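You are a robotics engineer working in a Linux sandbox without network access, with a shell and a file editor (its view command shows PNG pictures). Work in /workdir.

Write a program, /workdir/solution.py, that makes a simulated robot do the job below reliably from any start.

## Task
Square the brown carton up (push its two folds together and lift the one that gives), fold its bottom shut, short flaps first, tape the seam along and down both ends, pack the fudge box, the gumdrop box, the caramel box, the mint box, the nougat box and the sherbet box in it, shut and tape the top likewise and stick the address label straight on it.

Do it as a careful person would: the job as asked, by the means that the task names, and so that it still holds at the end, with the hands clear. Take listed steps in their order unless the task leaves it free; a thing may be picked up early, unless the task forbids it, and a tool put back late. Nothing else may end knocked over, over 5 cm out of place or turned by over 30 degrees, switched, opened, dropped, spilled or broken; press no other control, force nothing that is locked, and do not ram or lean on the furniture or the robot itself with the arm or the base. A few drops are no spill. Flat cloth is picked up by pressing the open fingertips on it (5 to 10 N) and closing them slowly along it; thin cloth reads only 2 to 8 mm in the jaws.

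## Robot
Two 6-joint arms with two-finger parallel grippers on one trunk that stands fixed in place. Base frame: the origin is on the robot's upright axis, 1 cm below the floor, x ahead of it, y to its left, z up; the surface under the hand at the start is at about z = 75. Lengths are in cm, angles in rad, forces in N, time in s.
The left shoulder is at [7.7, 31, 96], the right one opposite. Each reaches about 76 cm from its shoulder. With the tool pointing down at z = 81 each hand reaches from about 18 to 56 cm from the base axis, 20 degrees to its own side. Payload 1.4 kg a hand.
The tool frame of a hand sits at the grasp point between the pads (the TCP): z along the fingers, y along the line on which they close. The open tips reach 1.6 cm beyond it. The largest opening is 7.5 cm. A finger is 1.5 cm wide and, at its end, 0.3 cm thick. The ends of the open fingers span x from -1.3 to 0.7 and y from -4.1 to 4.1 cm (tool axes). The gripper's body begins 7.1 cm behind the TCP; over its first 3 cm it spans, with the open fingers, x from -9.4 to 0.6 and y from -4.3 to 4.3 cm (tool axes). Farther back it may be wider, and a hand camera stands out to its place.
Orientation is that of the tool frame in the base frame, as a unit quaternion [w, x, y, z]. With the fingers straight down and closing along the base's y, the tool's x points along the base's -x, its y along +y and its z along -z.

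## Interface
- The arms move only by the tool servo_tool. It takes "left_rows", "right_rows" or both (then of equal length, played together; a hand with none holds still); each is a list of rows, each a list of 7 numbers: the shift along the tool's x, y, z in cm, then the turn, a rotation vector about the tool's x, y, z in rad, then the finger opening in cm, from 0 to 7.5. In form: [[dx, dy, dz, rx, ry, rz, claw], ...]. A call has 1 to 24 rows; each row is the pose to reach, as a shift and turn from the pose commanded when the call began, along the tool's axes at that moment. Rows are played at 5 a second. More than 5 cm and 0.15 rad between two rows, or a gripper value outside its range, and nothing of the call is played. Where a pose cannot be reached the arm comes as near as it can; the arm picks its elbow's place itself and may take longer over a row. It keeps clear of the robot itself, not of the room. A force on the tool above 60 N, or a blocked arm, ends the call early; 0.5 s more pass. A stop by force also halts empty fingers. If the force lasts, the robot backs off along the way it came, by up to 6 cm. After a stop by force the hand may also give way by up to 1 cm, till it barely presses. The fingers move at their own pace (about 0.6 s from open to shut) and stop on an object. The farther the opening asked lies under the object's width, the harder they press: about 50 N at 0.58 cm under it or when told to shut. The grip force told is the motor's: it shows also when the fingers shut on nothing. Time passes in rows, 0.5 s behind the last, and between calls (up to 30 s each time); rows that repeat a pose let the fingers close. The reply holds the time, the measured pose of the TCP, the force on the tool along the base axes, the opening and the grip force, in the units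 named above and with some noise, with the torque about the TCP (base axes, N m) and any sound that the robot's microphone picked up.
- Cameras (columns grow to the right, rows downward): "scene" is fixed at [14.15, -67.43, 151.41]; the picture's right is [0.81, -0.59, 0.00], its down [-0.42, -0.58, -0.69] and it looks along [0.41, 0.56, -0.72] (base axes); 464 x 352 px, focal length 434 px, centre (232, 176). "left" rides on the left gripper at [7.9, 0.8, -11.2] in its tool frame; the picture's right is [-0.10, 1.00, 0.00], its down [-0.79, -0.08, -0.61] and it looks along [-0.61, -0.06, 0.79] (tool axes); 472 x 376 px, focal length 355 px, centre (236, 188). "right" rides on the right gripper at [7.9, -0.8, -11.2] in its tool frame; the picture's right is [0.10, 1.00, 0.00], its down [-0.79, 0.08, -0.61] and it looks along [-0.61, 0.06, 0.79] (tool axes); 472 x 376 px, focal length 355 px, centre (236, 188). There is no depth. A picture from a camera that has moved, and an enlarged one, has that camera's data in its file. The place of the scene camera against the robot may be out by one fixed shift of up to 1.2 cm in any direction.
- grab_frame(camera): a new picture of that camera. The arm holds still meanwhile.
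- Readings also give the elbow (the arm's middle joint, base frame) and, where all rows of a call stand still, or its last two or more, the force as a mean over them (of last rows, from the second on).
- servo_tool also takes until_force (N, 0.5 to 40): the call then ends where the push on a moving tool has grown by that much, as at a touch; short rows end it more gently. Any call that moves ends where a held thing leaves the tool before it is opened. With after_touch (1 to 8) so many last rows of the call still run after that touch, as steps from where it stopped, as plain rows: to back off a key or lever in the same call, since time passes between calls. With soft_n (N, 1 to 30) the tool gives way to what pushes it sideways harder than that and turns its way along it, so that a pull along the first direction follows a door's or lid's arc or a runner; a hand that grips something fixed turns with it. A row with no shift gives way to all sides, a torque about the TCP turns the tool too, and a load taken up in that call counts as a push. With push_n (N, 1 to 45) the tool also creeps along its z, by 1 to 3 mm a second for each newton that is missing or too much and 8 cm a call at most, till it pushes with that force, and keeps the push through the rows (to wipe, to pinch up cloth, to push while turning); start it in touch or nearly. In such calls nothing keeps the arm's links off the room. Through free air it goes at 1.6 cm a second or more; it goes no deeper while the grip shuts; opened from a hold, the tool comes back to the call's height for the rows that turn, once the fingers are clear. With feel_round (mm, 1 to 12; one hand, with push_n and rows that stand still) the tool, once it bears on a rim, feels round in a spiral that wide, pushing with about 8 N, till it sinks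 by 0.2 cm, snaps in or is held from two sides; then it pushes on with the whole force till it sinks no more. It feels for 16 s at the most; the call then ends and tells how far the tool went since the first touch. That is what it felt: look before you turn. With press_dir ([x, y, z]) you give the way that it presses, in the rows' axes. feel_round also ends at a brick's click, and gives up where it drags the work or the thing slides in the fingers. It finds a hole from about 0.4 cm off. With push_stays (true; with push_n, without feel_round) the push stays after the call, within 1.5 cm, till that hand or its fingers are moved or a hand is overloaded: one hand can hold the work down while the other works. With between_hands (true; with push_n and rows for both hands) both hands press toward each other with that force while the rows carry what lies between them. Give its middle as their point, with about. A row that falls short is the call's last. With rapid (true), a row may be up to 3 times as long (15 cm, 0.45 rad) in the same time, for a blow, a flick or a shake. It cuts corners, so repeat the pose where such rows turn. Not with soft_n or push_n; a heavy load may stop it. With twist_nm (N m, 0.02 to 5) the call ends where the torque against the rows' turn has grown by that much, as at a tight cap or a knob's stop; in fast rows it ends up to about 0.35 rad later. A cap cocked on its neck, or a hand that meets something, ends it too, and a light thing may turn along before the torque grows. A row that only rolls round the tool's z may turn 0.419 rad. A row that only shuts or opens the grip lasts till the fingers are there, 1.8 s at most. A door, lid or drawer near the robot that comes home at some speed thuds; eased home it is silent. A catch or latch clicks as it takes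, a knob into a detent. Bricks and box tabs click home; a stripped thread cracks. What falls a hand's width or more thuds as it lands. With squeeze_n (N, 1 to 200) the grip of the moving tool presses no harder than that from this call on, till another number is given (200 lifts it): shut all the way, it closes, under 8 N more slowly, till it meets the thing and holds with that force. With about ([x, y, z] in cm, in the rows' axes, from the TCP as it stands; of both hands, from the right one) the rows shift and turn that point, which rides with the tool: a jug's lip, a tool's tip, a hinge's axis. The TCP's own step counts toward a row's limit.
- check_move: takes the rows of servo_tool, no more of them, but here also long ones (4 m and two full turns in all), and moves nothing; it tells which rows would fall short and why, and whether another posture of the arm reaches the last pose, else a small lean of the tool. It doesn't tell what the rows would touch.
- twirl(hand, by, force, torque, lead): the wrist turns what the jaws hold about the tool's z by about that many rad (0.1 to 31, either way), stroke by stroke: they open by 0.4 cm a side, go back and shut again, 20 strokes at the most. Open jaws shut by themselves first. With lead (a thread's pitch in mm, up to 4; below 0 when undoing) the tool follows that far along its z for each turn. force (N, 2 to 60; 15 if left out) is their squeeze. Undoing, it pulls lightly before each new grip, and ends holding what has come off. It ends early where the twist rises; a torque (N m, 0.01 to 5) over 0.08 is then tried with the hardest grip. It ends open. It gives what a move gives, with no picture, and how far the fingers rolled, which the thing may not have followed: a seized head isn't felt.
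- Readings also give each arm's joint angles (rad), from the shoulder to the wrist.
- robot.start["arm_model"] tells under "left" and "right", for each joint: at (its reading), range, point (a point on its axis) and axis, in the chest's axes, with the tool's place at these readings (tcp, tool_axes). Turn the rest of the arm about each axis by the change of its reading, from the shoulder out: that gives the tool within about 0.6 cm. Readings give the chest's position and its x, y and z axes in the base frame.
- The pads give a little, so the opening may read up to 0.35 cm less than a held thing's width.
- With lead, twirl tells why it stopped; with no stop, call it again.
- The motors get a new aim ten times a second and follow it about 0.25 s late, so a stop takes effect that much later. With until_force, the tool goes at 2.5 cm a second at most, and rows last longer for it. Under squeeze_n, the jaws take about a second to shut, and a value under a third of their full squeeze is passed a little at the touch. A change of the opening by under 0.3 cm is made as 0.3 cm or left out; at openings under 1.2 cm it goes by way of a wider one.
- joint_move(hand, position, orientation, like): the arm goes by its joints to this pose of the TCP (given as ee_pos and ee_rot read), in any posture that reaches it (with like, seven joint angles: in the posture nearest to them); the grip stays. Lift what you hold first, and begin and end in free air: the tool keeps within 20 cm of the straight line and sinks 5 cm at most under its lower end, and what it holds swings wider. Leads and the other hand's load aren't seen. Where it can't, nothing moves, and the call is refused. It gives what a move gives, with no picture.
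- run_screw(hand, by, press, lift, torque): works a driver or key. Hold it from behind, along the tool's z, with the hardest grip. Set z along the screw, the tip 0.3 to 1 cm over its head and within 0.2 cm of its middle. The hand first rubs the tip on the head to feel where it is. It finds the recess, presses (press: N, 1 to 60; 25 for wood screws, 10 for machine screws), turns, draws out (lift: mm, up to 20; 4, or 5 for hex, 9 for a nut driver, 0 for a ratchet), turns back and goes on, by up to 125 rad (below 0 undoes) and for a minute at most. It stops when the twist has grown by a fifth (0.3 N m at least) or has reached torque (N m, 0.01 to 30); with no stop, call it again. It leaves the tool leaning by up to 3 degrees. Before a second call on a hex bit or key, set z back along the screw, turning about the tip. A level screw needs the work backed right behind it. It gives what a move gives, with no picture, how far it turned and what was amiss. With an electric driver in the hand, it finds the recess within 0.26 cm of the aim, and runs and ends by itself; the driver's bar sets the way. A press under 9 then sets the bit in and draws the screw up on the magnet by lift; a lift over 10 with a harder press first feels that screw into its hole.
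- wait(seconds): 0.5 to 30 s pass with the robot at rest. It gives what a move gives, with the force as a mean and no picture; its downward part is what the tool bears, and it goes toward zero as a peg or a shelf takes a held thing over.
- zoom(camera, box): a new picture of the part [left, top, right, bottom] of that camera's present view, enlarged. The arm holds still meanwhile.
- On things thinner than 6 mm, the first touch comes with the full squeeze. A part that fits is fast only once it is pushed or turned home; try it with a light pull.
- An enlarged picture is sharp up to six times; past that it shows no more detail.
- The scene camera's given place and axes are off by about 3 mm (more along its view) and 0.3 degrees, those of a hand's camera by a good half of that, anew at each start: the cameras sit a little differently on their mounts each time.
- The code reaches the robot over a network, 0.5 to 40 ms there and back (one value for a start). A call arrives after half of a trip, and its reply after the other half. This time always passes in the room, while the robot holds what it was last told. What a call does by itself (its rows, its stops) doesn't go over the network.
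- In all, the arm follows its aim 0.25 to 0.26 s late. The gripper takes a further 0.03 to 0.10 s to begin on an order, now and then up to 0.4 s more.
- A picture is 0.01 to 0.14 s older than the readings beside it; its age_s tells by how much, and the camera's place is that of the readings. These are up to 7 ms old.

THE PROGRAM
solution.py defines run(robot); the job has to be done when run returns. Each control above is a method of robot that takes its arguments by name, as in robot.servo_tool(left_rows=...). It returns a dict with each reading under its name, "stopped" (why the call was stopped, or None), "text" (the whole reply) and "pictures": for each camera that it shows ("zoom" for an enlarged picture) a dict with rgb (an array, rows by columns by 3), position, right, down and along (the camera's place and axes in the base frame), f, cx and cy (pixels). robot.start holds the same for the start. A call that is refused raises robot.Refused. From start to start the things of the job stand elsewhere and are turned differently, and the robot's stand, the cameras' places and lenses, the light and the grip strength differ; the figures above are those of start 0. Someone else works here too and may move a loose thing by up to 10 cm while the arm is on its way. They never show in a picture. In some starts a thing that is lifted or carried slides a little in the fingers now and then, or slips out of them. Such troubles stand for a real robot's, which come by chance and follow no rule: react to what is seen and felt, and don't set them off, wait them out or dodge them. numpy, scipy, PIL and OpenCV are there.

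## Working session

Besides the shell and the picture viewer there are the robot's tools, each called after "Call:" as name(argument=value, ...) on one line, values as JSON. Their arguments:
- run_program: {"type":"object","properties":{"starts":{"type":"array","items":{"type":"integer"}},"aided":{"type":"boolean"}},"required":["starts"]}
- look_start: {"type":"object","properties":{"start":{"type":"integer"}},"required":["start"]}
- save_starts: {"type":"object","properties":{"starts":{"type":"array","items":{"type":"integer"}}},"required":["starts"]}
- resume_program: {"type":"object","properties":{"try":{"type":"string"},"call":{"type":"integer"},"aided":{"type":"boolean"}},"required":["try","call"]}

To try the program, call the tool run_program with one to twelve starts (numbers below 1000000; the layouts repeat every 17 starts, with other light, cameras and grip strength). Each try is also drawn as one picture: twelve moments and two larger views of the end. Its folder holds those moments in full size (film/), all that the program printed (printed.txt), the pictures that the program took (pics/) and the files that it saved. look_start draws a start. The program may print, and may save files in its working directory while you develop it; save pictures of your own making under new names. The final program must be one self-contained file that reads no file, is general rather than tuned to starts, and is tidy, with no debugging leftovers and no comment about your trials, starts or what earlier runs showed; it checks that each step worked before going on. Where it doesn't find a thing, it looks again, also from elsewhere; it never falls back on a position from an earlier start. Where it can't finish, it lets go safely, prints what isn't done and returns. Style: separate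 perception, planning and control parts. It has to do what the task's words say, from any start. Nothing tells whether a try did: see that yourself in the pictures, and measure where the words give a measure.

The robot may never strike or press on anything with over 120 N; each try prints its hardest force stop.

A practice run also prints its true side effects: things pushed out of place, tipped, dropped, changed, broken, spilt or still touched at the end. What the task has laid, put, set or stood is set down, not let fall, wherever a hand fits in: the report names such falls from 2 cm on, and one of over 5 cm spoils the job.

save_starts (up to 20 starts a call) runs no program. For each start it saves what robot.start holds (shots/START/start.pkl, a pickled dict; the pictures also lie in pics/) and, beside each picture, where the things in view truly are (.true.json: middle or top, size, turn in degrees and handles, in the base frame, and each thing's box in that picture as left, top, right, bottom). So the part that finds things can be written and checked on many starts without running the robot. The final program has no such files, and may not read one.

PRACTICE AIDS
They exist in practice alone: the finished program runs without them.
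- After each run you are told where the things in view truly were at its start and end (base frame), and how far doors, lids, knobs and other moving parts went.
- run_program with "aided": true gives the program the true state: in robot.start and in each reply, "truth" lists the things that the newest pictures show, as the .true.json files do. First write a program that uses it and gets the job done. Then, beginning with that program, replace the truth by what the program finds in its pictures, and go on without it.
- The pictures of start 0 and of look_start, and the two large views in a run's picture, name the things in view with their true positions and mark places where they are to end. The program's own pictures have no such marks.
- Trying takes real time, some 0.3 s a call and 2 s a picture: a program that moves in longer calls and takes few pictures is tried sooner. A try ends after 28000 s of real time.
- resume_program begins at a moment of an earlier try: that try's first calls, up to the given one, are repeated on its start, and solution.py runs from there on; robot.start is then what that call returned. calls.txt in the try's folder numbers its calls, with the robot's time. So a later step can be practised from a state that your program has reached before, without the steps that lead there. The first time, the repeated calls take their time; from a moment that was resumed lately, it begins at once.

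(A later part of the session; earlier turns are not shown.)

```bash
cd /workdir && cat src/f_planning.py src/h_control.py src/i_eyes.py
```

```text
# =============================================================================================
# Planning: postures and routes that keep clear of things
# =============================================================================================

ATTITUDES = pose(axes=Rotation.random(24000, random_state=1).as_matrix())
ATTITUDES = ATTITUDES[ATTITUDES[:, 2, 2] < 0.1]         # the fingers never need to point up


@dataclass(frozen=True)
class Room:
    """What an arm has to keep clear of. Only the fingers may touch what is `grasped`."""
    table: float
    blocks: tuple = ()
    grasped: tuple = ()
    balls: tuple = ()

    def plus(self, blocks=(), grasped=(), spare=0.):
        grown = tuple(Block(block.frame, block.half + spare) for block in blocks)
        return replace(self, blocks=self.blocks + grown, grasped=self.grasped + tuple(grasped))

    def clearances(self, middles, radii):
        """For each ball."""
        distance = middles[..., 2] - self.table
        for block in (PEDESTAL, TRUNK, *self.blocks):
            distance = np.minimum(distance, block.distance(middles))
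        unfingered = np.s_[..., :-2 * len(FINGER_BALLS)]
        for block in self.grasped:
            distance[unfingered] = np.minimum(distance, block.distance(middles))[unfingered]
        return np.minimum(distance - radii, (self.apart(middles, radii) - 2.5) / 2 if self.balls else np.inf)

    def apart(self, middles, radii):
        """For each ball, how far it is from the other arm."""
        return (cdist(middles.reshape(-1, 3), self.balls[0]) - self.balls[1]).min(-1).reshape(middles.shape[:-1]) - radii


def rate_paths(arm, paths, rooms, gap, touching=2, load=None):
    """Comfort of each path of tool poses: its joint margin, or less where it passes close to a thing.

    `rooms` is one room, or one for each pose. The last `touching` balls of the fingers may touch.
    """
    joints, margins = arm.solve(paths)
    comfort = np.minimum(margins.min(-1), 0.35)
    comfort[np.abs(np.diff(joints, axis=-2, prepend=joints[:, :1])).max((-1, -2)) > 2] = -1
    for index in range(paths.shape[1]):
        room = rooms[index] if isinstance(rooms, list) else rooms
        alive = comfort > 0
        if not alive.any():
            break
        clearances = room.clearances(*arm.balls(joints[alive, index], gap, load))[:, :-touching or None]
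        comfort[alive] = np.minimum(comfort[alive], 0.15 + 0.2 * clearances.min(-1))
    return np.where(comfort > 0, comfort, -np.inf)


def best_of(comfort, what):
    if not np.isfinite(comfort).any():
        raise NoWay(f'there is no way to {what}')
    return int(np.argmax(comfort))


def plan_route(arm, start, goal, room, gap, load):
    """Joint postures from start to goal that keep 3 cm clear, less only near ends that are closer."""
    ends = np.array([start, goal])
    end_places = place_of(arm.tool(ends))
    end_clearances = room.clearances(*arm.balls(ends, gap, load))

    def slack(corners):
        parts = (1 - np.cos(np.linspace(0, np.pi, 22)))[:, None] / 2
        joints = corners[:, :-1, None] + parts * np.diff(corners, axis=1)[:, :, None]
        tool, (shoulder, _, _, root, _) = arm.chain(joints)
        away = norm(place_of(tool)[..., None, :] - end_places)
        wanted = np.minimum(3, (end_clearances - 0.3 + 0.2 * away[..., None]).min(-2))
        wanted = np.minimum(wanted, 1 + 0.2 * away.min(-1, keepdims=True))
        ahead = ((root - shoulder) * unit(shoulder - place_of(arm.base))).sum(-1) - 6
        return np.minimum((room.clearances(*arm.balls(joints, gap, load)) - wanted).min(-1), ahead).min((1, 2))

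    dice = np.random.default_rng(0)
    best = np.linspace(start, goal, 4)
    best_slack = slack(best[None])[0]
    for attempt, spread in enumerate(np.linspace(0.15, 1, 24)):
        if best_slack >= 0:
            break
        if attempt % 3 == 2:
            middles = best[1:3] + dice.normal(0, 0.1, (40, 2, 6))
        else:
            parts = dice.uniform([[0], [0.6]], [[0.4], [1]], (40, 2, 1))
            lift = dice.uniform(0, 1.5 * spread, (40, 1, 1)) * [0, -0.6, -0.4, 0.3, 0, 0]
            middles = start + parts * (goal - start) + lift + dice.normal(0, 0.4 * spread, (40, 2, 6))
        middles = np.clip(middles, JOINT_RANGE[0] + [0.5, 0.6, 0.5, 0.1, 0.1, 0.1], JOINT_RANGE[1] - [0.5, *[0.1] * 5])
        corners = np.concatenate([np.tile(start, (40, 1, 1)), middles, np.tile(goal, (40, 1, 1))], 1)
        slacks = slack(corners)
        index = np.argmax(100 * np.minimum(slacks, 0) - norm(np.diff(corners, axis=1)).sum(1))
        if slacks[index] > best_slack:
            best, best_slack = corners[index], slacks[index]
    if best_slack < -1:
        raise Trouble('no clear route for the arm')
    return np.vstack([np.linspace(first, second, int(np.abs(second - first).max() / 0.01) + 2)
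                      for first, second in zip(best, best[1:])])


def viewpoints(hand, arm, target, distances, room, steepness=45):
    """Postures from which the hand's camera looks past the fingertips at the target."""
    camera = hand_camera(hand)
    sight = ATTITUDES[:, :3, :3] @ camera[:3, :3] @ unit([0, -0.2, 1])
    steep = sight[:, 2] < -sin(steepness)
    ranges = np.random.default_rng(0).uniform(*distances, (steep.sum(), 1))
    tools = pose(target - sight[steep] * ranges, ATTITUDES[steep, :3, :3]) @ pose(-place_of(camera))
    joints, margins = arm.solve(tools)
    joints = joints[(margins > 0.12) & (np.abs(joints[:, 0]) < 1.3) & (joints[:, 1] > -0.3)]
    return joints[room.clearances(*arm.balls(joints, OPEN)).min(-1) > 3.5]


def spread_out(choices, start):
    """One posture from each set, all as unlike as can be, in an order that is short to travel."""
    chosen = [start]
    for joints in choices:
        if len(joints):
            chosen.append(joints[norm((joints[:, None] - chosen) * [1, 1, 1, 1, 1, 0.5]).min(1).argmax()])
    tour, left = chosen[:1], chosen[1:]
    while left:
        tour.append(left.pop(int(np.argmin(norm(left - tour[-1])))))
    return tour[1:]


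def room_of(place, *without):
    return Room(place.table, tuple(block for thing in place.things(*without) for block in thing.blocks()))


def plan_stroke(arm, points, rooms, pointing, gap=0., steadiness=3.):
    """Poses that lead the fingertip through the points, each clear of its room, with little turning."""
    attitudes = ATTITUDES[ATTITUDES[:, :3, 2] @ unit(pointing) > 0.1]
    stages = []
    for point, room in zip(points, rooms):
        joints, margins = arm.solve(fingertip_at(point, attitudes))
        index = np.flatnonzero(margins > 0.04)
        clearance = room.clearances(*arm.balls(joints[index], gap))[:, :-2].min(-1, initial=0.8)
        index, clearance = index[clearance > -0.8], clearance[clearance > -0.8]
        if not len(index):
            raise Trouble('the fingertip cannot get to where it has to push')
        worth = 4 * np.minimum(margins[index], 0.3) + 2 * clearance + 0.7 * attitudes[index, :3, 2] @ unit(pointing)
        best = np.argsort(-worth)[:900]
        stages.append((joints[index[best]], worth[best]))
    total, steps = stages[0][1], []
    for (before, _), (after, worth) in zip(stages, stages[1:]):
        options = total[:, None] - steadiness * cdist(before, after, 'sqeuclidean')
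        total = options.max(0) + worth
        steps.append(options.argmax(0))
    picks = [total.argmax()]
    for step in steps[::-1]:
        picks.append(step[picks[-1]])
    return arm.tool(np.array([joints[pick] for (joints, _), pick in zip(stages, picks[::-1])]))


def plan_touch(arm, frames, rooms, force, slippery=False):
    """Poses in which a shut fingertip, unturned, can exert the force at the origin of each of the upright frames.

    A slippery touch avoids the tip's edge on the camera's side, where the pads lie bare.
    """
    edge, back, facing = (unit(force) @ ATTITUDES[:, :3, :3]).T
    bare = slippery * np.maximum(edge, 0)
    usable = (facing > 0.4) & (bare < 0.05 + 0.4 * np.abs(back))
    paths = np.array(frames) @ fingertip_at(np.zeros(3), ATTITUDES[usable])[:, None]
    comfort = rate_paths(arm, paths, rooms, 0, 4)
    alive = np.isfinite(comfort)
    strain = joint_margin(arm.straining(paths[alive], (frames[0][:3, :3] @ force, FINGERTIP))).min(1) + 0.05
    comfort[alive] = np.where(strain > 0, np.minimum(comfort[alive], strain), -np.inf)
    return paths[best_of(comfort + (0.4 * facing - 0.6 * bare)[usable], 'put a fingertip there')]


# =============================================================================================
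# Control: driving the two arms
# =============================================================================================

class Hands:
    """Moves the tools to true poses; the arm models turn these into what the motors should read."""

    def __init__(self, robot):
        self.robot = robot
        self.reading = dict(robot.start)
        self.ideal = {hand: Arm(hand) for hand in HANDS}
        self.arm = dict(self.ideal)
        self.order = {hand: self.read_pose(hand) for hand in HANDS}
        self.gap = dict.fromkeys(HANDS, OPEN)
        self.load = dict.fromkeys(HANDS)
        self.pinching = dict.fromkeys(HANDS, False)
        self.holding_down = dict.fromkeys(HANDS, False)

    def call(self, control, **arguments):
        try:
            reply = getattr(self.robot, control)(**arguments)
        except self.robot.Refused as refusal:
            raise Trouble(f'{control} was refused: {refusal}') from refusal
        self.reading.update(reply)
        return reply

    def read_pose(self, hand):
        w, x, y, z = self.reading[f'{hand}_ee_rot']
        return pose(self.reading[f'{hand}_ee_pos'], Rotation.from_quat([x, y, z, w]).as_matrix())

    def joints(self, hand):
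        return self.ideal[hand].solve(self.read_pose(hand))[0]

    def ordered_joints(self, hand):
        return self.ideal[hand].solve(self.order[hand])[0]

    def tool(self, hand):
        return self.arm[hand].tool(self.joints(hand))

    def fingertip(self, hand):
        return apply(self.tool(hand), FINGERTIP)

    def opening(self, hand):
        return self.reading[f'{hand}_finger_gap']

    def busy(self, hand):
        return self.pinching[hand] or self.holding_down[hand]

    def balls(self, hand):
        return self.arm[hand].balls(self.joints(hand), self.opening(hand), self.load[hand])

    def pressing(self, hand, tool, force):
        return self.arm[hand].exerting(tool, (force, FINGERTIP))

    def wait(self, seconds):
        self.call('wait', seconds=seconds)

    def move(self, step=3., turn=0.13, **goals):
        """Straight through the poses given for each hand, by at most `step` and `turn` a row."""
        corners = {hand: [self.order[hand]] for hand in goals}
        for hand, tools in goals.items():
            joints, margins = self.arm[hand].solve(np.reshape(tools, (-1, 4, 4)))
            if margins.min() < -0.08:
                raise Trouble(f'a pose is out of the {hand} arm\'s reach')
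            corners[hand] += list(self.ideal[hand].tool(np.clip(joints, *JOINT_RANGE)))
        paths = {hand: [] for hand in goals}
        for legs in zip(*(zip(poses, poses[1:]) for poses in corners.values())):
            count = 1 + int(max(max(norm(place_of(second) - place_of(first)) / step,
                                    norm(turn_between(first, second)) / turn) for first, second in legs))
            for hand, leg in zip(goals, legs):
                paths[hand] += [blend(*leg, (index + 1) / count) for index in range(count)]
        self.play(paths)

    def play(self, paths, **options):
        count = len(next(iter(paths.values())))
        for batch in np.array_split(np.arange(count), -(-count // 24)):
            rows = {f'{hand}_rows': [self.row(hand, path[index]) for index in batch] for hand, path in paths.items()}
            stopped = self.call('servo_tool', **rows, **options)['stopped']
            for hand, path in paths.items():
                self.order[hand] = self.read_pose(hand) if stopped else path[batch[-1]]
            if stopped:
                raise Trouble(f'a move was stopped: {stopped}')

    def row(self, hand, target):
        offset = apply(inverse(self.order[hand]), place_of(target))
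        return [*offset.tolist(), *turn_between(self.order[hand], target).tolist(), float(self.gap[hand])]

    def grip(self, squeeze=200, **gaps):
        gaps = {hand: gap for hand, gap in gaps.items() if gap != self.gap[hand]}
        if gaps:
            self.gap.update(gaps)
            self.play({hand: [self.order[hand]] * (1 if squeeze == 200 else 6) for hand in gaps}, squeeze_n=squeeze)

    def pinch(self, hand):
        self.pinching[hand] = True
        self.grip(**{hand: 0})

    def unpinch(self, hand, clear):
        self.grip(**{hand: PINCH_GAP})
        self.pinching[hand] = False
        self.move(**{hand: clear}, step=2)

    def draw_back(self, hand, distance, way=None):
        """Along the fingers or the given way, as far as the arm can."""
        tool = self.tool(hand)
        tools = pose(np.outer(np.linspace(0, distance, 9), -tool[:3, 2] if way is None else unit(way))) @ tool
        self.move(**{hand: tools[max(0, np.cumprod(self.arm[hand].solve(tools)[1] > -0.02).sum() - 1)]}, step=2)

    def travel(self, hand, goal, room, step=4.5):
        """To a tool pose or a posture, round whatever is in the room."""
        arm = self.arm[hand]
        if goal.ndim == 2:
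            goal, margin = arm.solve(goal)
            if margin < -0.03:
                raise Trouble(f'a goal is out of the {hand} arm\'s reach')
        start = self.ordered_joints(hand)
        if np.abs(goal - start).max() < 0.003:
            return
        room = replace(room, balls=self.balls(OTHER[hand]))
        poses = self.ideal[hand].tool(plan_route(arm, start, goal, room, self.opening(hand), self.load[hand]))
        path = [poses[0]]
        for before, after in zip(poses, poses[1:]):
            if norm(place_of(after) - place_of(path[-1])) > step or norm(turn_between(path[-1], after)) > 0.032 * step:
                path.append(before)
        self.play({hand: path[1:] + [poses[-1]]})


# =============================================================================================
# Control: taking pictures, and keeping track of the things
# =============================================================================================

class Eyes:
    """Points the cameras, and enters what they find in the workplace."""

    def __init__(self, hands, place):
        self.hands, self.place = hands, place
        self.calibration = Calibration()
        self.overview = None

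    def shoot(self, camera, box=None):
        hands = self.hands
        if box is None:
            picture = hands.call('grab_frame', camera=camera)['pictures'][camera]
        else:
            picture = hands.call('zoom', camera=camera, box=[int(side) for side in box])['pictures']['zoom']
        return Shot(camera, picture, {hand: hands.joints(hand) for hand in HANDS},
                    {hand: hands.opening(hand) for hand in HANDS}, dict(hands.load))

    def view(self, camera, box=None):
        return self.calibration.view(self.shoot(camera, box))

    def close_up(self, point, size):
        """The scene camera's view of about so many cm round a point."""
        whole = self.overview
        half = whole.size / 2 * min(1., whole.focal * size / norm(point - place_of(whole.frame)) / whole.size[1])
        middle = np.clip(whole.project(point), half, whole.size - half)
        return self.view('scene', [*(middle - half), *(middle + half)])

    def tour(self, hand, targets, distances, room):
        hands, shots = self.hands, []
        room = replace(room, balls=hands.balls(OTHER[hand]))
        for joints in spread_out([viewpoints(hand, hands.arm[hand], target, distances, room) for target in targets],
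                                 hands.joints(hand)):
            with contextlib.suppress(Trouble):
                hands.travel(hand, joints, room)
                shots.append(self.shoot(hand))
        return shots

    def glance(self, hand, target, distances, unlike=(), near=None, steepness=35):
        """Views of the target from a handy posture, away from the given views: one, or none if there is no way."""
        hands, room = self.hands, room_of(self.place)
        if hands.busy(hand) or hands.load[hand] is not None:
            return []
        arm = hands.arm[hand]
        joints = viewpoints(hand, arm, target, distances, replace(room, balls=hands.balls(OTHER[hand])), steepness)
        if not len(joints):
            return []
        cost = norm((joints - (hands.joints(hand) if near is None else near)) * [1.5, 1, 1, 1, 1, 0.7])
        sights = unit(place_of(arm.tool(joints) @ hand_camera(hand)) - target)
        for view in unlike:
            cost += 6 * ramp(norm(sights - unit(place_of(view.frame) - target)), 0.6, 0)
        middles, radii = arm.balls(joints, 0)
        scene_line = np.linspace(target, place_of(self.overview.frame), 20)
        cost += 3 * ramp((cdist(middles.reshape(-1, 3), scene_line).min(1).reshape(-1, len(radii)) - radii).min(1), 16, 0)
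        for index in np.argsort(cost)[:3]:
            with contextlib.suppress(Trouble):
                hands.travel(hand, joints[index], room)
                return [self.view(hand)]
        return []

    def survey(self):
        """Calibrate the arms and cameras on the flat carton, then find everything else."""
        hands, place, calibration = self.hands, self.place, self.calibration
        for hand in HANDS:
            hands.travel(hand, REST[hand], Room(84))
        hands.grip(left=0, right=0)
        carton = self.find_carton_roughly()
        room = Room(carton.table + 7, (Block(shift(carton.x + 54, 0, 100), vec(30, 100, 60)),))
        width, height = self.overview.size
        shots = [self.shoot('scene', [left * width, top * height, (left + 0.6) * width, (top + 0.6) * height])
                 for left, top in zip(*grid([0, 0.4], [0, 0.4]))]
        sides = []
        for hand in HANDS:
            side = SIDE[hand]
            corners = [(17, 10), (17, -10), (-17, 10), (-17, -10), (17, 10), (17, -10), (-10, 0), (10, 0), (0, 0)]
            shots += self.tour(hand, [carton.point(side * along, across, 0) for along, across in corners], (25, 45), room)
            beside = [(-7, 34), (12, 34), (20, 18)]
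            sides += self.tour(hand, [carton.place + [ahead, -side * out, 0] for ahead, out in beside], (33, 48), room)
            hands.travel(hand, REST[hand], room)
        place.carton, miss = calibration.fit(shots, carton)
        if miss > 0.25:
            raise Trouble('the cameras do not agree on where the carton lies')
        hands.arm = {hand: calibration.arm(hand) for hand in HANDS}
        views = [calibration.view(shot) for shot in shots + sides]
        for ahead, out in ((0, 30), (20, 25), (-10, 40), (10, 50)):
            missing = self.find_things(views)
            for hand in {'left' if name in BOXES else 'right' for name in missing}:
                targets = [carton.place + [ahead + step, -SIDE[hand] * out, 0] for step in (-8, 8)]
                views += [calibration.view(shot) for shot in self.tour(hand, targets, (30, 55), room)]
            if not missing:
                return self.find_furniture(views)
        raise Trouble('not found: ' + ', '.join(missing))

    def find_carton_roughly(self):
        self.overview = self.view('scene')
        carton = find_flat_carton(self.overview, 75)
        for hand, side in itertools.product(HANDS, (-10, 10, -25)):
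            if not carton:
                for shot in self.tour(hand, [vec(42, side, 75)], (48, 62), Room(88)):
                    carton = find_flat_carton(self.calibration.view(shot), 75)
                self.hands.travel(hand, REST[hand], Room(88))
        if not carton:
            raise Trouble('not found: the carton')
        return carton

    def find_things(self, views):
        """Look for what is not found yet; gives the names of what is still missing."""
        place, (x, y, table) = self.place, self.place.carton.place
        place.gun = place.gun or find_gun(Gun(x - 13, y - 40, table, 0), 21, views)
        place.label = place.label or find_label(Label(x + 20, y - 28, table, 0), 18, views)
        for name in sorted(set(BOXES) - set(place.boxes), key=PLAINEST_FIRST.index):
            box = find_box(name, Box(x + 5, y + 25, table, 0), 36, views, place.things())
            if box:
                place.boxes[name] = box
        found = {'tape gun': place.gun, 'label': place.label, **dict.fromkeys(BOXES), **place.boxes}
        return [name for name, thing in found.items() if not thing]

    def find_furniture(self, views):
        place, middle = self.place, self.place.carton.place
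        place.edges = [find_edge(middle + 10 * X, 90, np.arange(30, 80, 0.7), 50, views),
                       find_edge(middle + 10 * X, -90, np.arange(40, 80, 0.7), 50, views),
                       find_edge(middle, 180, np.arange(13, 30, 0.7), 90, views)]
        front = find_edge(middle + 6 * Y, 180, -np.arange(16, 45, 0.7), 40, views)
        place.board = Board(front.x, front.y, front.table, front.yaw + 180)

    def look_at_carton(self, hands=HANDS, **spread):
        """Fit the carton anew; `spread` tells by how much its place and angles may differ from the belief."""
        expected, views = self.place.carton, []
        spread = {**dict(x=1.5, y=1.5, yaw=4, corner=2), **spread}
        middle = expected.faces().reshape(-1, 3).mean(0)
        for wider in (1, 2, 4):
            for hand in hands:
                views += self.glance(hand, middle, (36, 52), views)
            sightings = [sight_carton(view) for view in views + [self.close_up(middle, 44 + 6 * wider)]]
            carton = fit_carton(expected, {name: sigma * wider for name, sigma in spread.items()}, sightings)
            if carton:
                self.place.carton = carton
                return carton
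        raise Trouble('the carton is not as it should be')

    def look_for(self, thing, find, hands, height):
        """Find a thing again from two sides, and farther afield if it is not where it was."""
        middle, views = thing.faces().reshape(-1, 3).mean(0), []
        for reach, distances in ((4, (18, 30)), (13, (28, 45)), (26, (38, 58))):
            for hand in hands:
                views += self.glance(hand, middle, np.add(distances, height), views, steepness=30)
            found = find(reach, [view.beside(self.place.carton) for view in views + [self.close_up(middle, 20 + height + 2 * reach)]])
            if found:
                return found
        raise Trouble(f'the {type(thing).__name__.lower()} is not to be seen')

    def look_at_box(self, name):
        place, box = self.place, self.place.boxes[name]
        place.boxes[name] = self.look_for(box, lambda reach, views: find_box(name, box, reach, views, place.things(box)),
                                          HANDS if box.y < 5 else ('left', 'left'), 0)
        return place.boxes[name]

    def look_at_gun(self):
        gun = self.place.gun
        self.place.gun = self.look_for(gun, lambda reach, views: find_gun(gun, reach, views), ('right', 'right'), 10)
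        return self.place.gun

    def still_there(self, hand, thing, likeness):
        """Whether the hand's camera, as far as it can tell, shows the thing in its place."""
        view = self.view(hand)
        match, visible = agreement(thing, Sighting(view, likeness(view)))
        return match > 0.6 or visible < 0.2
```

```bash
cd /workdir && sed -n 1,330p src/j_job.py
```

```text
# =============================================================================================
# The job
# =============================================================================================

class Worker:
    """What all steps share: the workplace, the hands and eyes, and ways to try a thing again."""

    def __init__(self, robot):
        self.place = Workplace()
        self.hands = Hands(robot)
        self.eyes = Eyes(self.hands, self.place)
        self.spot = self.packing_spot = self.gun_home = None

    def room(self, *without):
        return room_of(self.place, *without)

    def room_for(self, hand, *without):
        """The room with the other arm in it, if that has to stay where it is."""
        other = OTHER[hand]
        return replace(self.room(*without), balls=self.hands.balls(other) if self.hands.busy(other) else ())

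    def give_way(self, hand, tools):
        """Take an idle hand out of the way of the other one's poses."""
        hands = self.hands
        if not hands.busy(hand) and Room(0, balls=hands.balls(hand)).apart(*hands.arm[OTHER[hand]].swept(tools)).min() < 6:
            hands.travel(hand, ASIDE[hand], self.room())

    def until(self, done, act, look=lambda: None, tries=3):
        """Act and look until the check is met; after trouble, let go and begin again from what is then seen."""
        trouble = None
        for _ in range(tries):
            if done():
                return
            try:
                act()
            except Trouble as caught:
                trouble = caught
                print(f'Trying again: {trouble}')
                self.let_go()
            look()
        if not done():
            raise trouble or Trouble('it did not work in several tries')

    def shape(self, done, act, **spread):
        """The same for work on the carton; `spread` tells which of its measures may turn out otherwise."""
        self.until(lambda: done(self.place.carton), act, lambda: self.eyes.look_at_carton(**spread))

    def persist(self, act, tries=3):
        """The same for an action that checks itself."""
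        results = []
        self.until(lambda: results, lambda: results.append(act()), tries)

    def let_go(self):
        """Stop pushing, open the fingers and draw the hands back."""
        hands = self.hands
        for hand in HANDS:
            with contextlib.suppress(Trouble):
                hands.move(**{hand: hands.tool(hand)})
                if hands.opening(hand) > 0.05 or hands.pinching[hand]:
                    hands.grip(**{hand: min(OPEN, hands.opening(hand) + 3)})
                hands.load[hand], hands.pinching[hand] = None, False
                hands.draw_back(hand, 6)

    def hold_down(self, tool, force, gap, height):
        """Come down from the height with the left hand, and keep pressing at this pose."""
        hands = self.hands
        hands.grip(left=gap)
        hands.travel('left', shift(z=height) @ tool, self.room())
        hands.move(left=shift(z=height - 0.5) @ tool)
        tool = pose(place_of(tool - hands.tool('left')) * [1, 1, 0]) @ tool
        hands.holding_down['left'] = True
        hands.move(left=[hands.pressing('left', shift(z=part * height) @ tool, -share * force * UP)
                         for part, share in ((0.5, 0), (0, 0.4), (0, 1))], step=1)

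    def lift_off(self, hand, tool, height):
        """Stop holding something down at this pose."""
        self.hands.move(**{hand: tool}, step=2)
        self.hands.draw_back(hand, height, UP - 0.4 * tool[:3, 2])
        self.hands.holding_down[hand] = False

    def survey(self):
        self.eyes.survey()
        self.gun_home = self.place.gun
        self.spot, self.packing_spot = (plan_work_spot(self.hands.arm, self.place, upright) for upright in (False, True))

class BoxHandler(Worker):
    """Moves the boxes of sweets."""
    SQUEEZE = 12        # the boxes are of thin card

    def room_round(self, box):
        """The light carton gets a wide berth, as a mere brush would shift it or bend a flap."""
        carton = self.place.carton
        return self.room(box, carton).plus(carton.blocks(), spare=0 if carton.lying else 1.8)

    def take_box(self, name, hand, pick):
        hands, box = self.hands, self.place.boxes[name]
        hands.travel(OTHER[hand], REST[OTHER[hand]], self.room())
        hands.grip(**{hand: OPEN})
        hands.travel(hand, shift(z=5) @ pick, self.room())
        hands.move(**{hand: shift(z=3.5) @ pick})
        lag = place_of(shift(z=3.5) @ pick - hands.tool(hand))
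        if not self.eyes.still_there(hand, box, lambda view: like_box(view, name, box.place)):
            raise Trouble(f'the {name} box has been moved')
        hands.move(**{hand: pose(lag) @ pick}, step=1.2)
        hands.grip(self.SQUEEZE, **{hand: 0})
        hands.move(**{hand: shift(z=5) @ pick}, step=1.2)
        if abs(hands.opening(hand) - box.size[1]) > 1:
            hands.move(**{hand: pick}, step=1.2)
            raise Trouble(f'the {name} box is not well in the hand')

    def move_box(self, name, hand, goals, merits):
        hands, place, box = self.hands, self.place, self.place.boxes[name]
        room = self.room_round(box)
        index, pick, put = plan_transfer(hands.arm[hand], box, goals, merits, room, room, OPEN)
        self.take_box(name, hand, pick)
        hands.load[hand] = box_load(box, inverse(put) @ goals[index])
        hands.travel(hand, shift(z=5) @ put, self.room(box), step=3)
        hands.move(**{hand: put}, step=1.2)
        place.boxes[name] = replace(box.moved_to(goals[index]), table=goals[index][2, 3])
        print('!', name, hand[0], '(%.0f,%.0f)' % tuple(goals[index][:2, 3]))
        hands.grip(**{hand: OPEN})
        hands.load[hand] = None
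        hands.move(**{hand: shift(z=5) @ put})

    def drag_box(self, name, hand):
        hands, box = self.hands, self.place.boxes[name]
        goal, (hover, first, last, clear) = plan_drag(hands.arm[hand], box, self.place)
        print('! drag', name, hand[0])
        hands.travel(OTHER[hand], REST[OTHER[hand]], self.room())
        hands.grip(**{hand: 0})
        hands.travel(hand, hover, self.room())
        pull = 3 * unit(goal.place - box.place)
        hands.move(**{hand: [first, hands.pressing(hand, first, -6 * UP), hands.pressing(hand, last, pull - 6 * UP)]}, step=0.8)
        self.place.boxes[name] = goal
        hands.move(**{hand: [last, clear]}, step=1.2)

    def fetch_box(self, name, busy):
        """Bring a box to where the left hand reaches it well or, failing that, a stage nearer."""
        place, box = self.place, self.eyes.look_at_box(name)
        with contextlib.suppress(NoWay):
            return self.move_box(name, 'left', *free_spots(box, place, busy, self.packing_spot))
        if place.carton.lying:
            with contextlib.suppress(NoWay):
                return self.move_box(name, 'right', *handover_spots(box, place.carton))
        with contextlib.suppress(NoWay):
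            return self.drag_box(name, 'left')
        return self.drag_box(name, 'right')

    def lies_well(self, name, busy):
        box = self.place.boxes[name]
        room = self.room(box, self.place.carton).plus(self.packing_spot.blocks(), spare=3.5)
        (_, pitch, _), _, comfort = rate_picks(self.hands.arm['left'], box, room)
        return distance_to([box], busy).min() > 0 and box.table < self.place.table + CARD and (comfort[np.abs(pitch) < 50] > 0.05).any()

    def gather_boxes(self):
        """Take the boxes off the ground that the carton will need, and bring them within the left hand's reach."""
        place, goal = self.place, plan_squaring_spot(self.place, self.spot)
        ways = [place.carton.moved_to(blend(place.carton.frame, goal.frame, part)) for part in (0, 0.3, 0.6, 1)]
        busy = busy_ground(*((way, (-21, 21), (-14.5, 14.5)) for way in ways[1:]), *((way, (-25, -21), (-5, 3)) for way in ways),
                           (goal, (-25, 5), (-16, 16)), (self.spot, (-21, 19), (-14, 14)),
                           (plan_rolling_spot(place, self.spot), (-14, 14), (-26, 11)), self.packing_area())
        for name in sorted(BOXES, key=lambda name: norm(place.boxes[name].place - place_of(self.hands.arm['left'].base))):
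            self.until(lambda: self.lies_well(name, busy), lambda: self.fetch_box(name, busy), tries=6)

    def packing_area(self):
        return self.packing_spot, (-20, 19), (-14, 11)


class Packer(BoxHandler):
    """Puts the boxes into the carton with the left hand."""

    def plan_packing(self, box, packed):
        """The hand leans toward the middle, as the open fingers are wider than the box."""
        arm, carton = self.hands.arm['left'], self.place.carton
        release, panels = box.size[1] + 0.8, carton.blocks()[:8]
        tilt, turn = grid([-6, -3, 0, 3, 6, 9, 12], [0, 180])
        goals = (carton.frame @ packed.frame @ shift(z=0.3 + 0.07 * np.abs(tilt))
                 @ rot_x(7 * np.sign(packed.y)) @ rot_y(tilt) @ rot_z(turn))
        room, entrance = (self.room(box, carton).plus(panels[::2], spare=0.2).plus(panels[1::2], spare=vec(0, spare, 0.3))
                          for spare in ((0.7, 1) if packed.x < 3 else (2, 2)))
        index, pick, put = plan_transfer(arm, box, goals, -0.006 * np.abs(tilt), self.room_round(box), room, release)
        load = box_load(box, inverse(put) @ goals[index])
        return pick, load, plan_entry(arm, carton, put, entrance, release), put

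    def pack_box(self, name):
        hands, place = self.hands, self.place
        box = self.eyes.look_at_box(name)
        packed = packing_place(place.carton, box)
        try:
            pick, load, entry, put = self.plan_packing(box, packed)
        except NoWay:
            self.fetch_box(name, busy_ground(self.packing_area()))
            return
        print('!', name[0], 'p%.0f' % np.degrees(np.arcsin(put[:3, 2] @ place.carton.way(1, 0, 0))))
        self.take_box(name, 'left', pick)
        hands.load['left'] = load
        hands.travel('left', entry[0], self.room(box), step=3)
        hands.move(left=entry[1:], step=1.5)
        put = pose(place_of(entry[-1] - hands.tool('left')) * [1, 1, 0.5]) @ put
        hands.move(left=put, step=0.8)
        del place.boxes[name]
        place.carton = replace(place.carton, contents=(*place.carton.contents, packed))
        hands.grip(left=hands.opening('left') + 1)
        hands.load['left'] = None
        hands.move(left=[shift(z=2) @ put, *entry[-2::-1]], step=2)
        self.eyes.look_at_carton(['left'], x=1, y=1, yaw=3)

    def pack(self, name):
        self.hands.travel('right', REST['right'], self.room())
        self.until(lambda: name not in self.place.boxes, lambda: self.pack_box(name), tries=6)


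class GunHandler(Worker):
    """Takes up the tape gun and lays it down."""
    grasp = None

    def bearing_gun(self, gun_pose, force=np.zeros(3)):
        """The pose to aim at so that the sagging arm has the gun here and pushes with its roller."""
        in_tool = inverse(self.grasp)
        return self.hands.arm['right'].exerting(gun_pose @ self.grasp, (Gun.WEIGHT * UP, apply(in_tool, Gun.WEIGHT_AT)),
                                                (force, apply(in_tool, Gun.ROLLER)))

    def take_gun(self, hanging):
        hands = self.hands
        hands.grip(right=OPEN)
        for _ in range(4):
            gun, self.grasp = self.eyes.look_at_gun(), gun_grasp(hanging)
            pick = gun.own_frame @ self.grasp
            hands.travel('right', shift(z=8) @ pick, self.room())
            hands.move(right=shift(z=5) @ pick)
            if not self.eyes.still_there('right', gun, like_gun):
                continue
            hands.move(right=pose(place_of(shift(z=5) @ pick - hands.tool('right'))) @ pick, step=1.5)
            hands.grip(right=0)
            with contextlib.suppress(Trouble):
                if 1.4 < hands.opening('right') < 2.8:
                    hands.move(right=[self.bearing_gun(shift(z=up) @ gun.own_frame) for up in (1, 10)], step=1)
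                    hands.load['right'], self.place.gun = gun_load(self.grasp), None
                    return
            hands.grip(right=OPEN)
            hands.move(right=shift(z=10) @ pick)
        raise Trouble('the tape gun could not be picked up')

    def lay_gun(self, gun):
        hands = self.hands
        hands.travel('right', self.bearing_gun(shift(z=10) @ gun.own_frame), self.room(), step=3)
        hands.move(right=[self.bearing_gun(shift(z=1) @ gun.own_frame), gun.own_frame @ self.grasp], step=1)
        hands.grip(right=6)
        hands.load['right'], self.place.gun = None, gun
        hands.move(right=shift(z=9) @ gun.own_frame @ self.grasp)

    def ready_gun(self):
        """Turn the gun aside so that it can be gripped for taping."""
        self.gun_rest = plan_gun_rest(self.hands.arm['right'], self.place, self.spot)
        self.take_gun(hanging=False)
        self.lay_gun(self.gun_rest)


class Erector(BoxHandler):
    """Squares the carton, stands it up and turns it over."""

    def squeeze_folds(self, carton, pitches, force, corner=0.):
        """Aims for both hands that push the two folds toward each other."""
        tools = {'left': fold_touch(carton, 'left', pitches['left'], corner, -0.5),
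                 'right': fold_touch(carton, 'right', pitches['right'], corner, -0.5 - 2.5 * ramp(corner, 25, 90))}
        way = unit(place_of(tools['right'] - tools['left']))
        forces = {'left': force * carton.way(1, 0, 0) - 2 * UP, 'right': -force * way}
        return {hand: self.hands.pressing(hand, tools[hand], forces[hand]) for hand in HANDS}

    def go_to_folds(self, cartons, corners):
        hands, carton = self.hands, self.place.carton
        room = self.room(carton)
        pitches = {hand: plan_fold_pitch(hands.arm[hand], hand, cartons, corners, room) for hand in HANDS}
        hands.grip(left=0, right=0)
        for hand in HANDS:
            hands.travel(hand, fold_touch(carton, hand, pitches[hand], corners[0], 4, 1.5), self.room())
        hands.move(**{hand: fold_touch(carton, hand, pitches[hand], corners[0], -0.5, 1.5) for hand in HANDS}, step=1.2)
        return pitches

    def slide_flat(self, goal):
        hands, carton = self.hands, self.place.carton
        pitches = self.go_to_folds([carton, goal], [0])
        aims = [self.squeeze_folds(carton.moved_to(blend(carton.frame, goal.frame, part)), pitches, 7)
                for part in np.linspace(0, 1, 6)]
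        hands.move(**{hand: [aim[hand] for aim in aims] for hand in HANDS}, step=0.8)
        self.place.carton = carton.moved_to(goal.frame)
        hands.move(**{hand: [fold_touch(goal, hand, pitches[hand], 0, up, 1.5) for up in (0, 4)] for hand in HANDS},
                   step=1.2)

    def unfold(self):
        """Push the folds together, lift the right one as it gives, and lead it up until the walls stand."""
        hands, carton = self.hands, self.place.carton
        corner = carton.corner if carton.corner > 8 else 0
        pitches = self.go_to_folds([carton], [corner, 45, 90])
        hands.move(**self.squeeze_folds(carton, pitches, 4 if corner else 8, corner), step=1)
        if not corner:
            corner, spans = 32, []
            for force in range(8, 42, 3):
                hands.move(**self.squeeze_folds(carton, pitches, force, corner), step=1)
                spans.append(norm(hands.fingertip('left') - hands.fingertip('right')) + 0.06 * force)
                if spans[-1] < min(spans[0] - 0.6, carton.length + carton.width + 1):
                    break
        aims = [self.squeeze_folds(carton, pitches, 4, now) for now in np.linspace(corner + 3, 94, 7)]
        hands.move(**{hand: [aim[hand] for aim in aims] for hand in HANDS}, step=1.2)
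        hands.wait(4)
        hands.move(right=[self.squeeze_folds(carton, pitches, 0, now)['right'] for now in (85, 70, 55)], step=1.2)
        self.place.carton = carton.opened_to(50)
        hands.draw_back('left', 5)
        hands.draw_back('right', 5, carton.way(1, 0, 1))

    def overbend(self):
        """Lean the walls so far over that they spring back to square.

        The left hand keeps the carton from sliding until the right one can do so by pressing down on it.
        """
        hands, carton = self.hands, self.place.carton
        rising, leaning = np.linspace(carton.corner, 104, 4), (104, 114, 124, 136)
        stations = [(carton.corner, 3, 3), *((corner, 1.3) for corner in rising), *((corner, 0) for corner in leaning), (88, 3, 3)]
        hover, *tools, clear = plan_straddle(hands.arm['right'], carton, stations, self.room(carton))
        pitch = plan_fold_pitch(hands.arm['left'], 'left', [carton], [104], self.room(carton))
        hands.grip(left=0, right=straddling_gap(carton.corner))
        hands.travel('left', fold_touch(carton, 'left', pitch, 104, 3, 2.5), self.room())
        hands.move(left=[fold_touch(carton, 'left', pitch, 104, up, 0.3) for up in (1, -0.7)], step=1.2)
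        hands.travel('right', hover, self.room())
        hands.move(right=[hands.pressing('right', tool, carton.way(-3, 0, -press))
                          for tool, press in zip(tools, (0, 0, 0, 0, 10))], step=1)
        self.place.carton = carton.opened_to(104)
        hands.draw_back('left', 8, carton.way(-1, 0, 0.7))
        hands.travel('left', ASIDE['left'], self.room())
        for tool, corner in zip(tools[5:], leaning[1:]):
```

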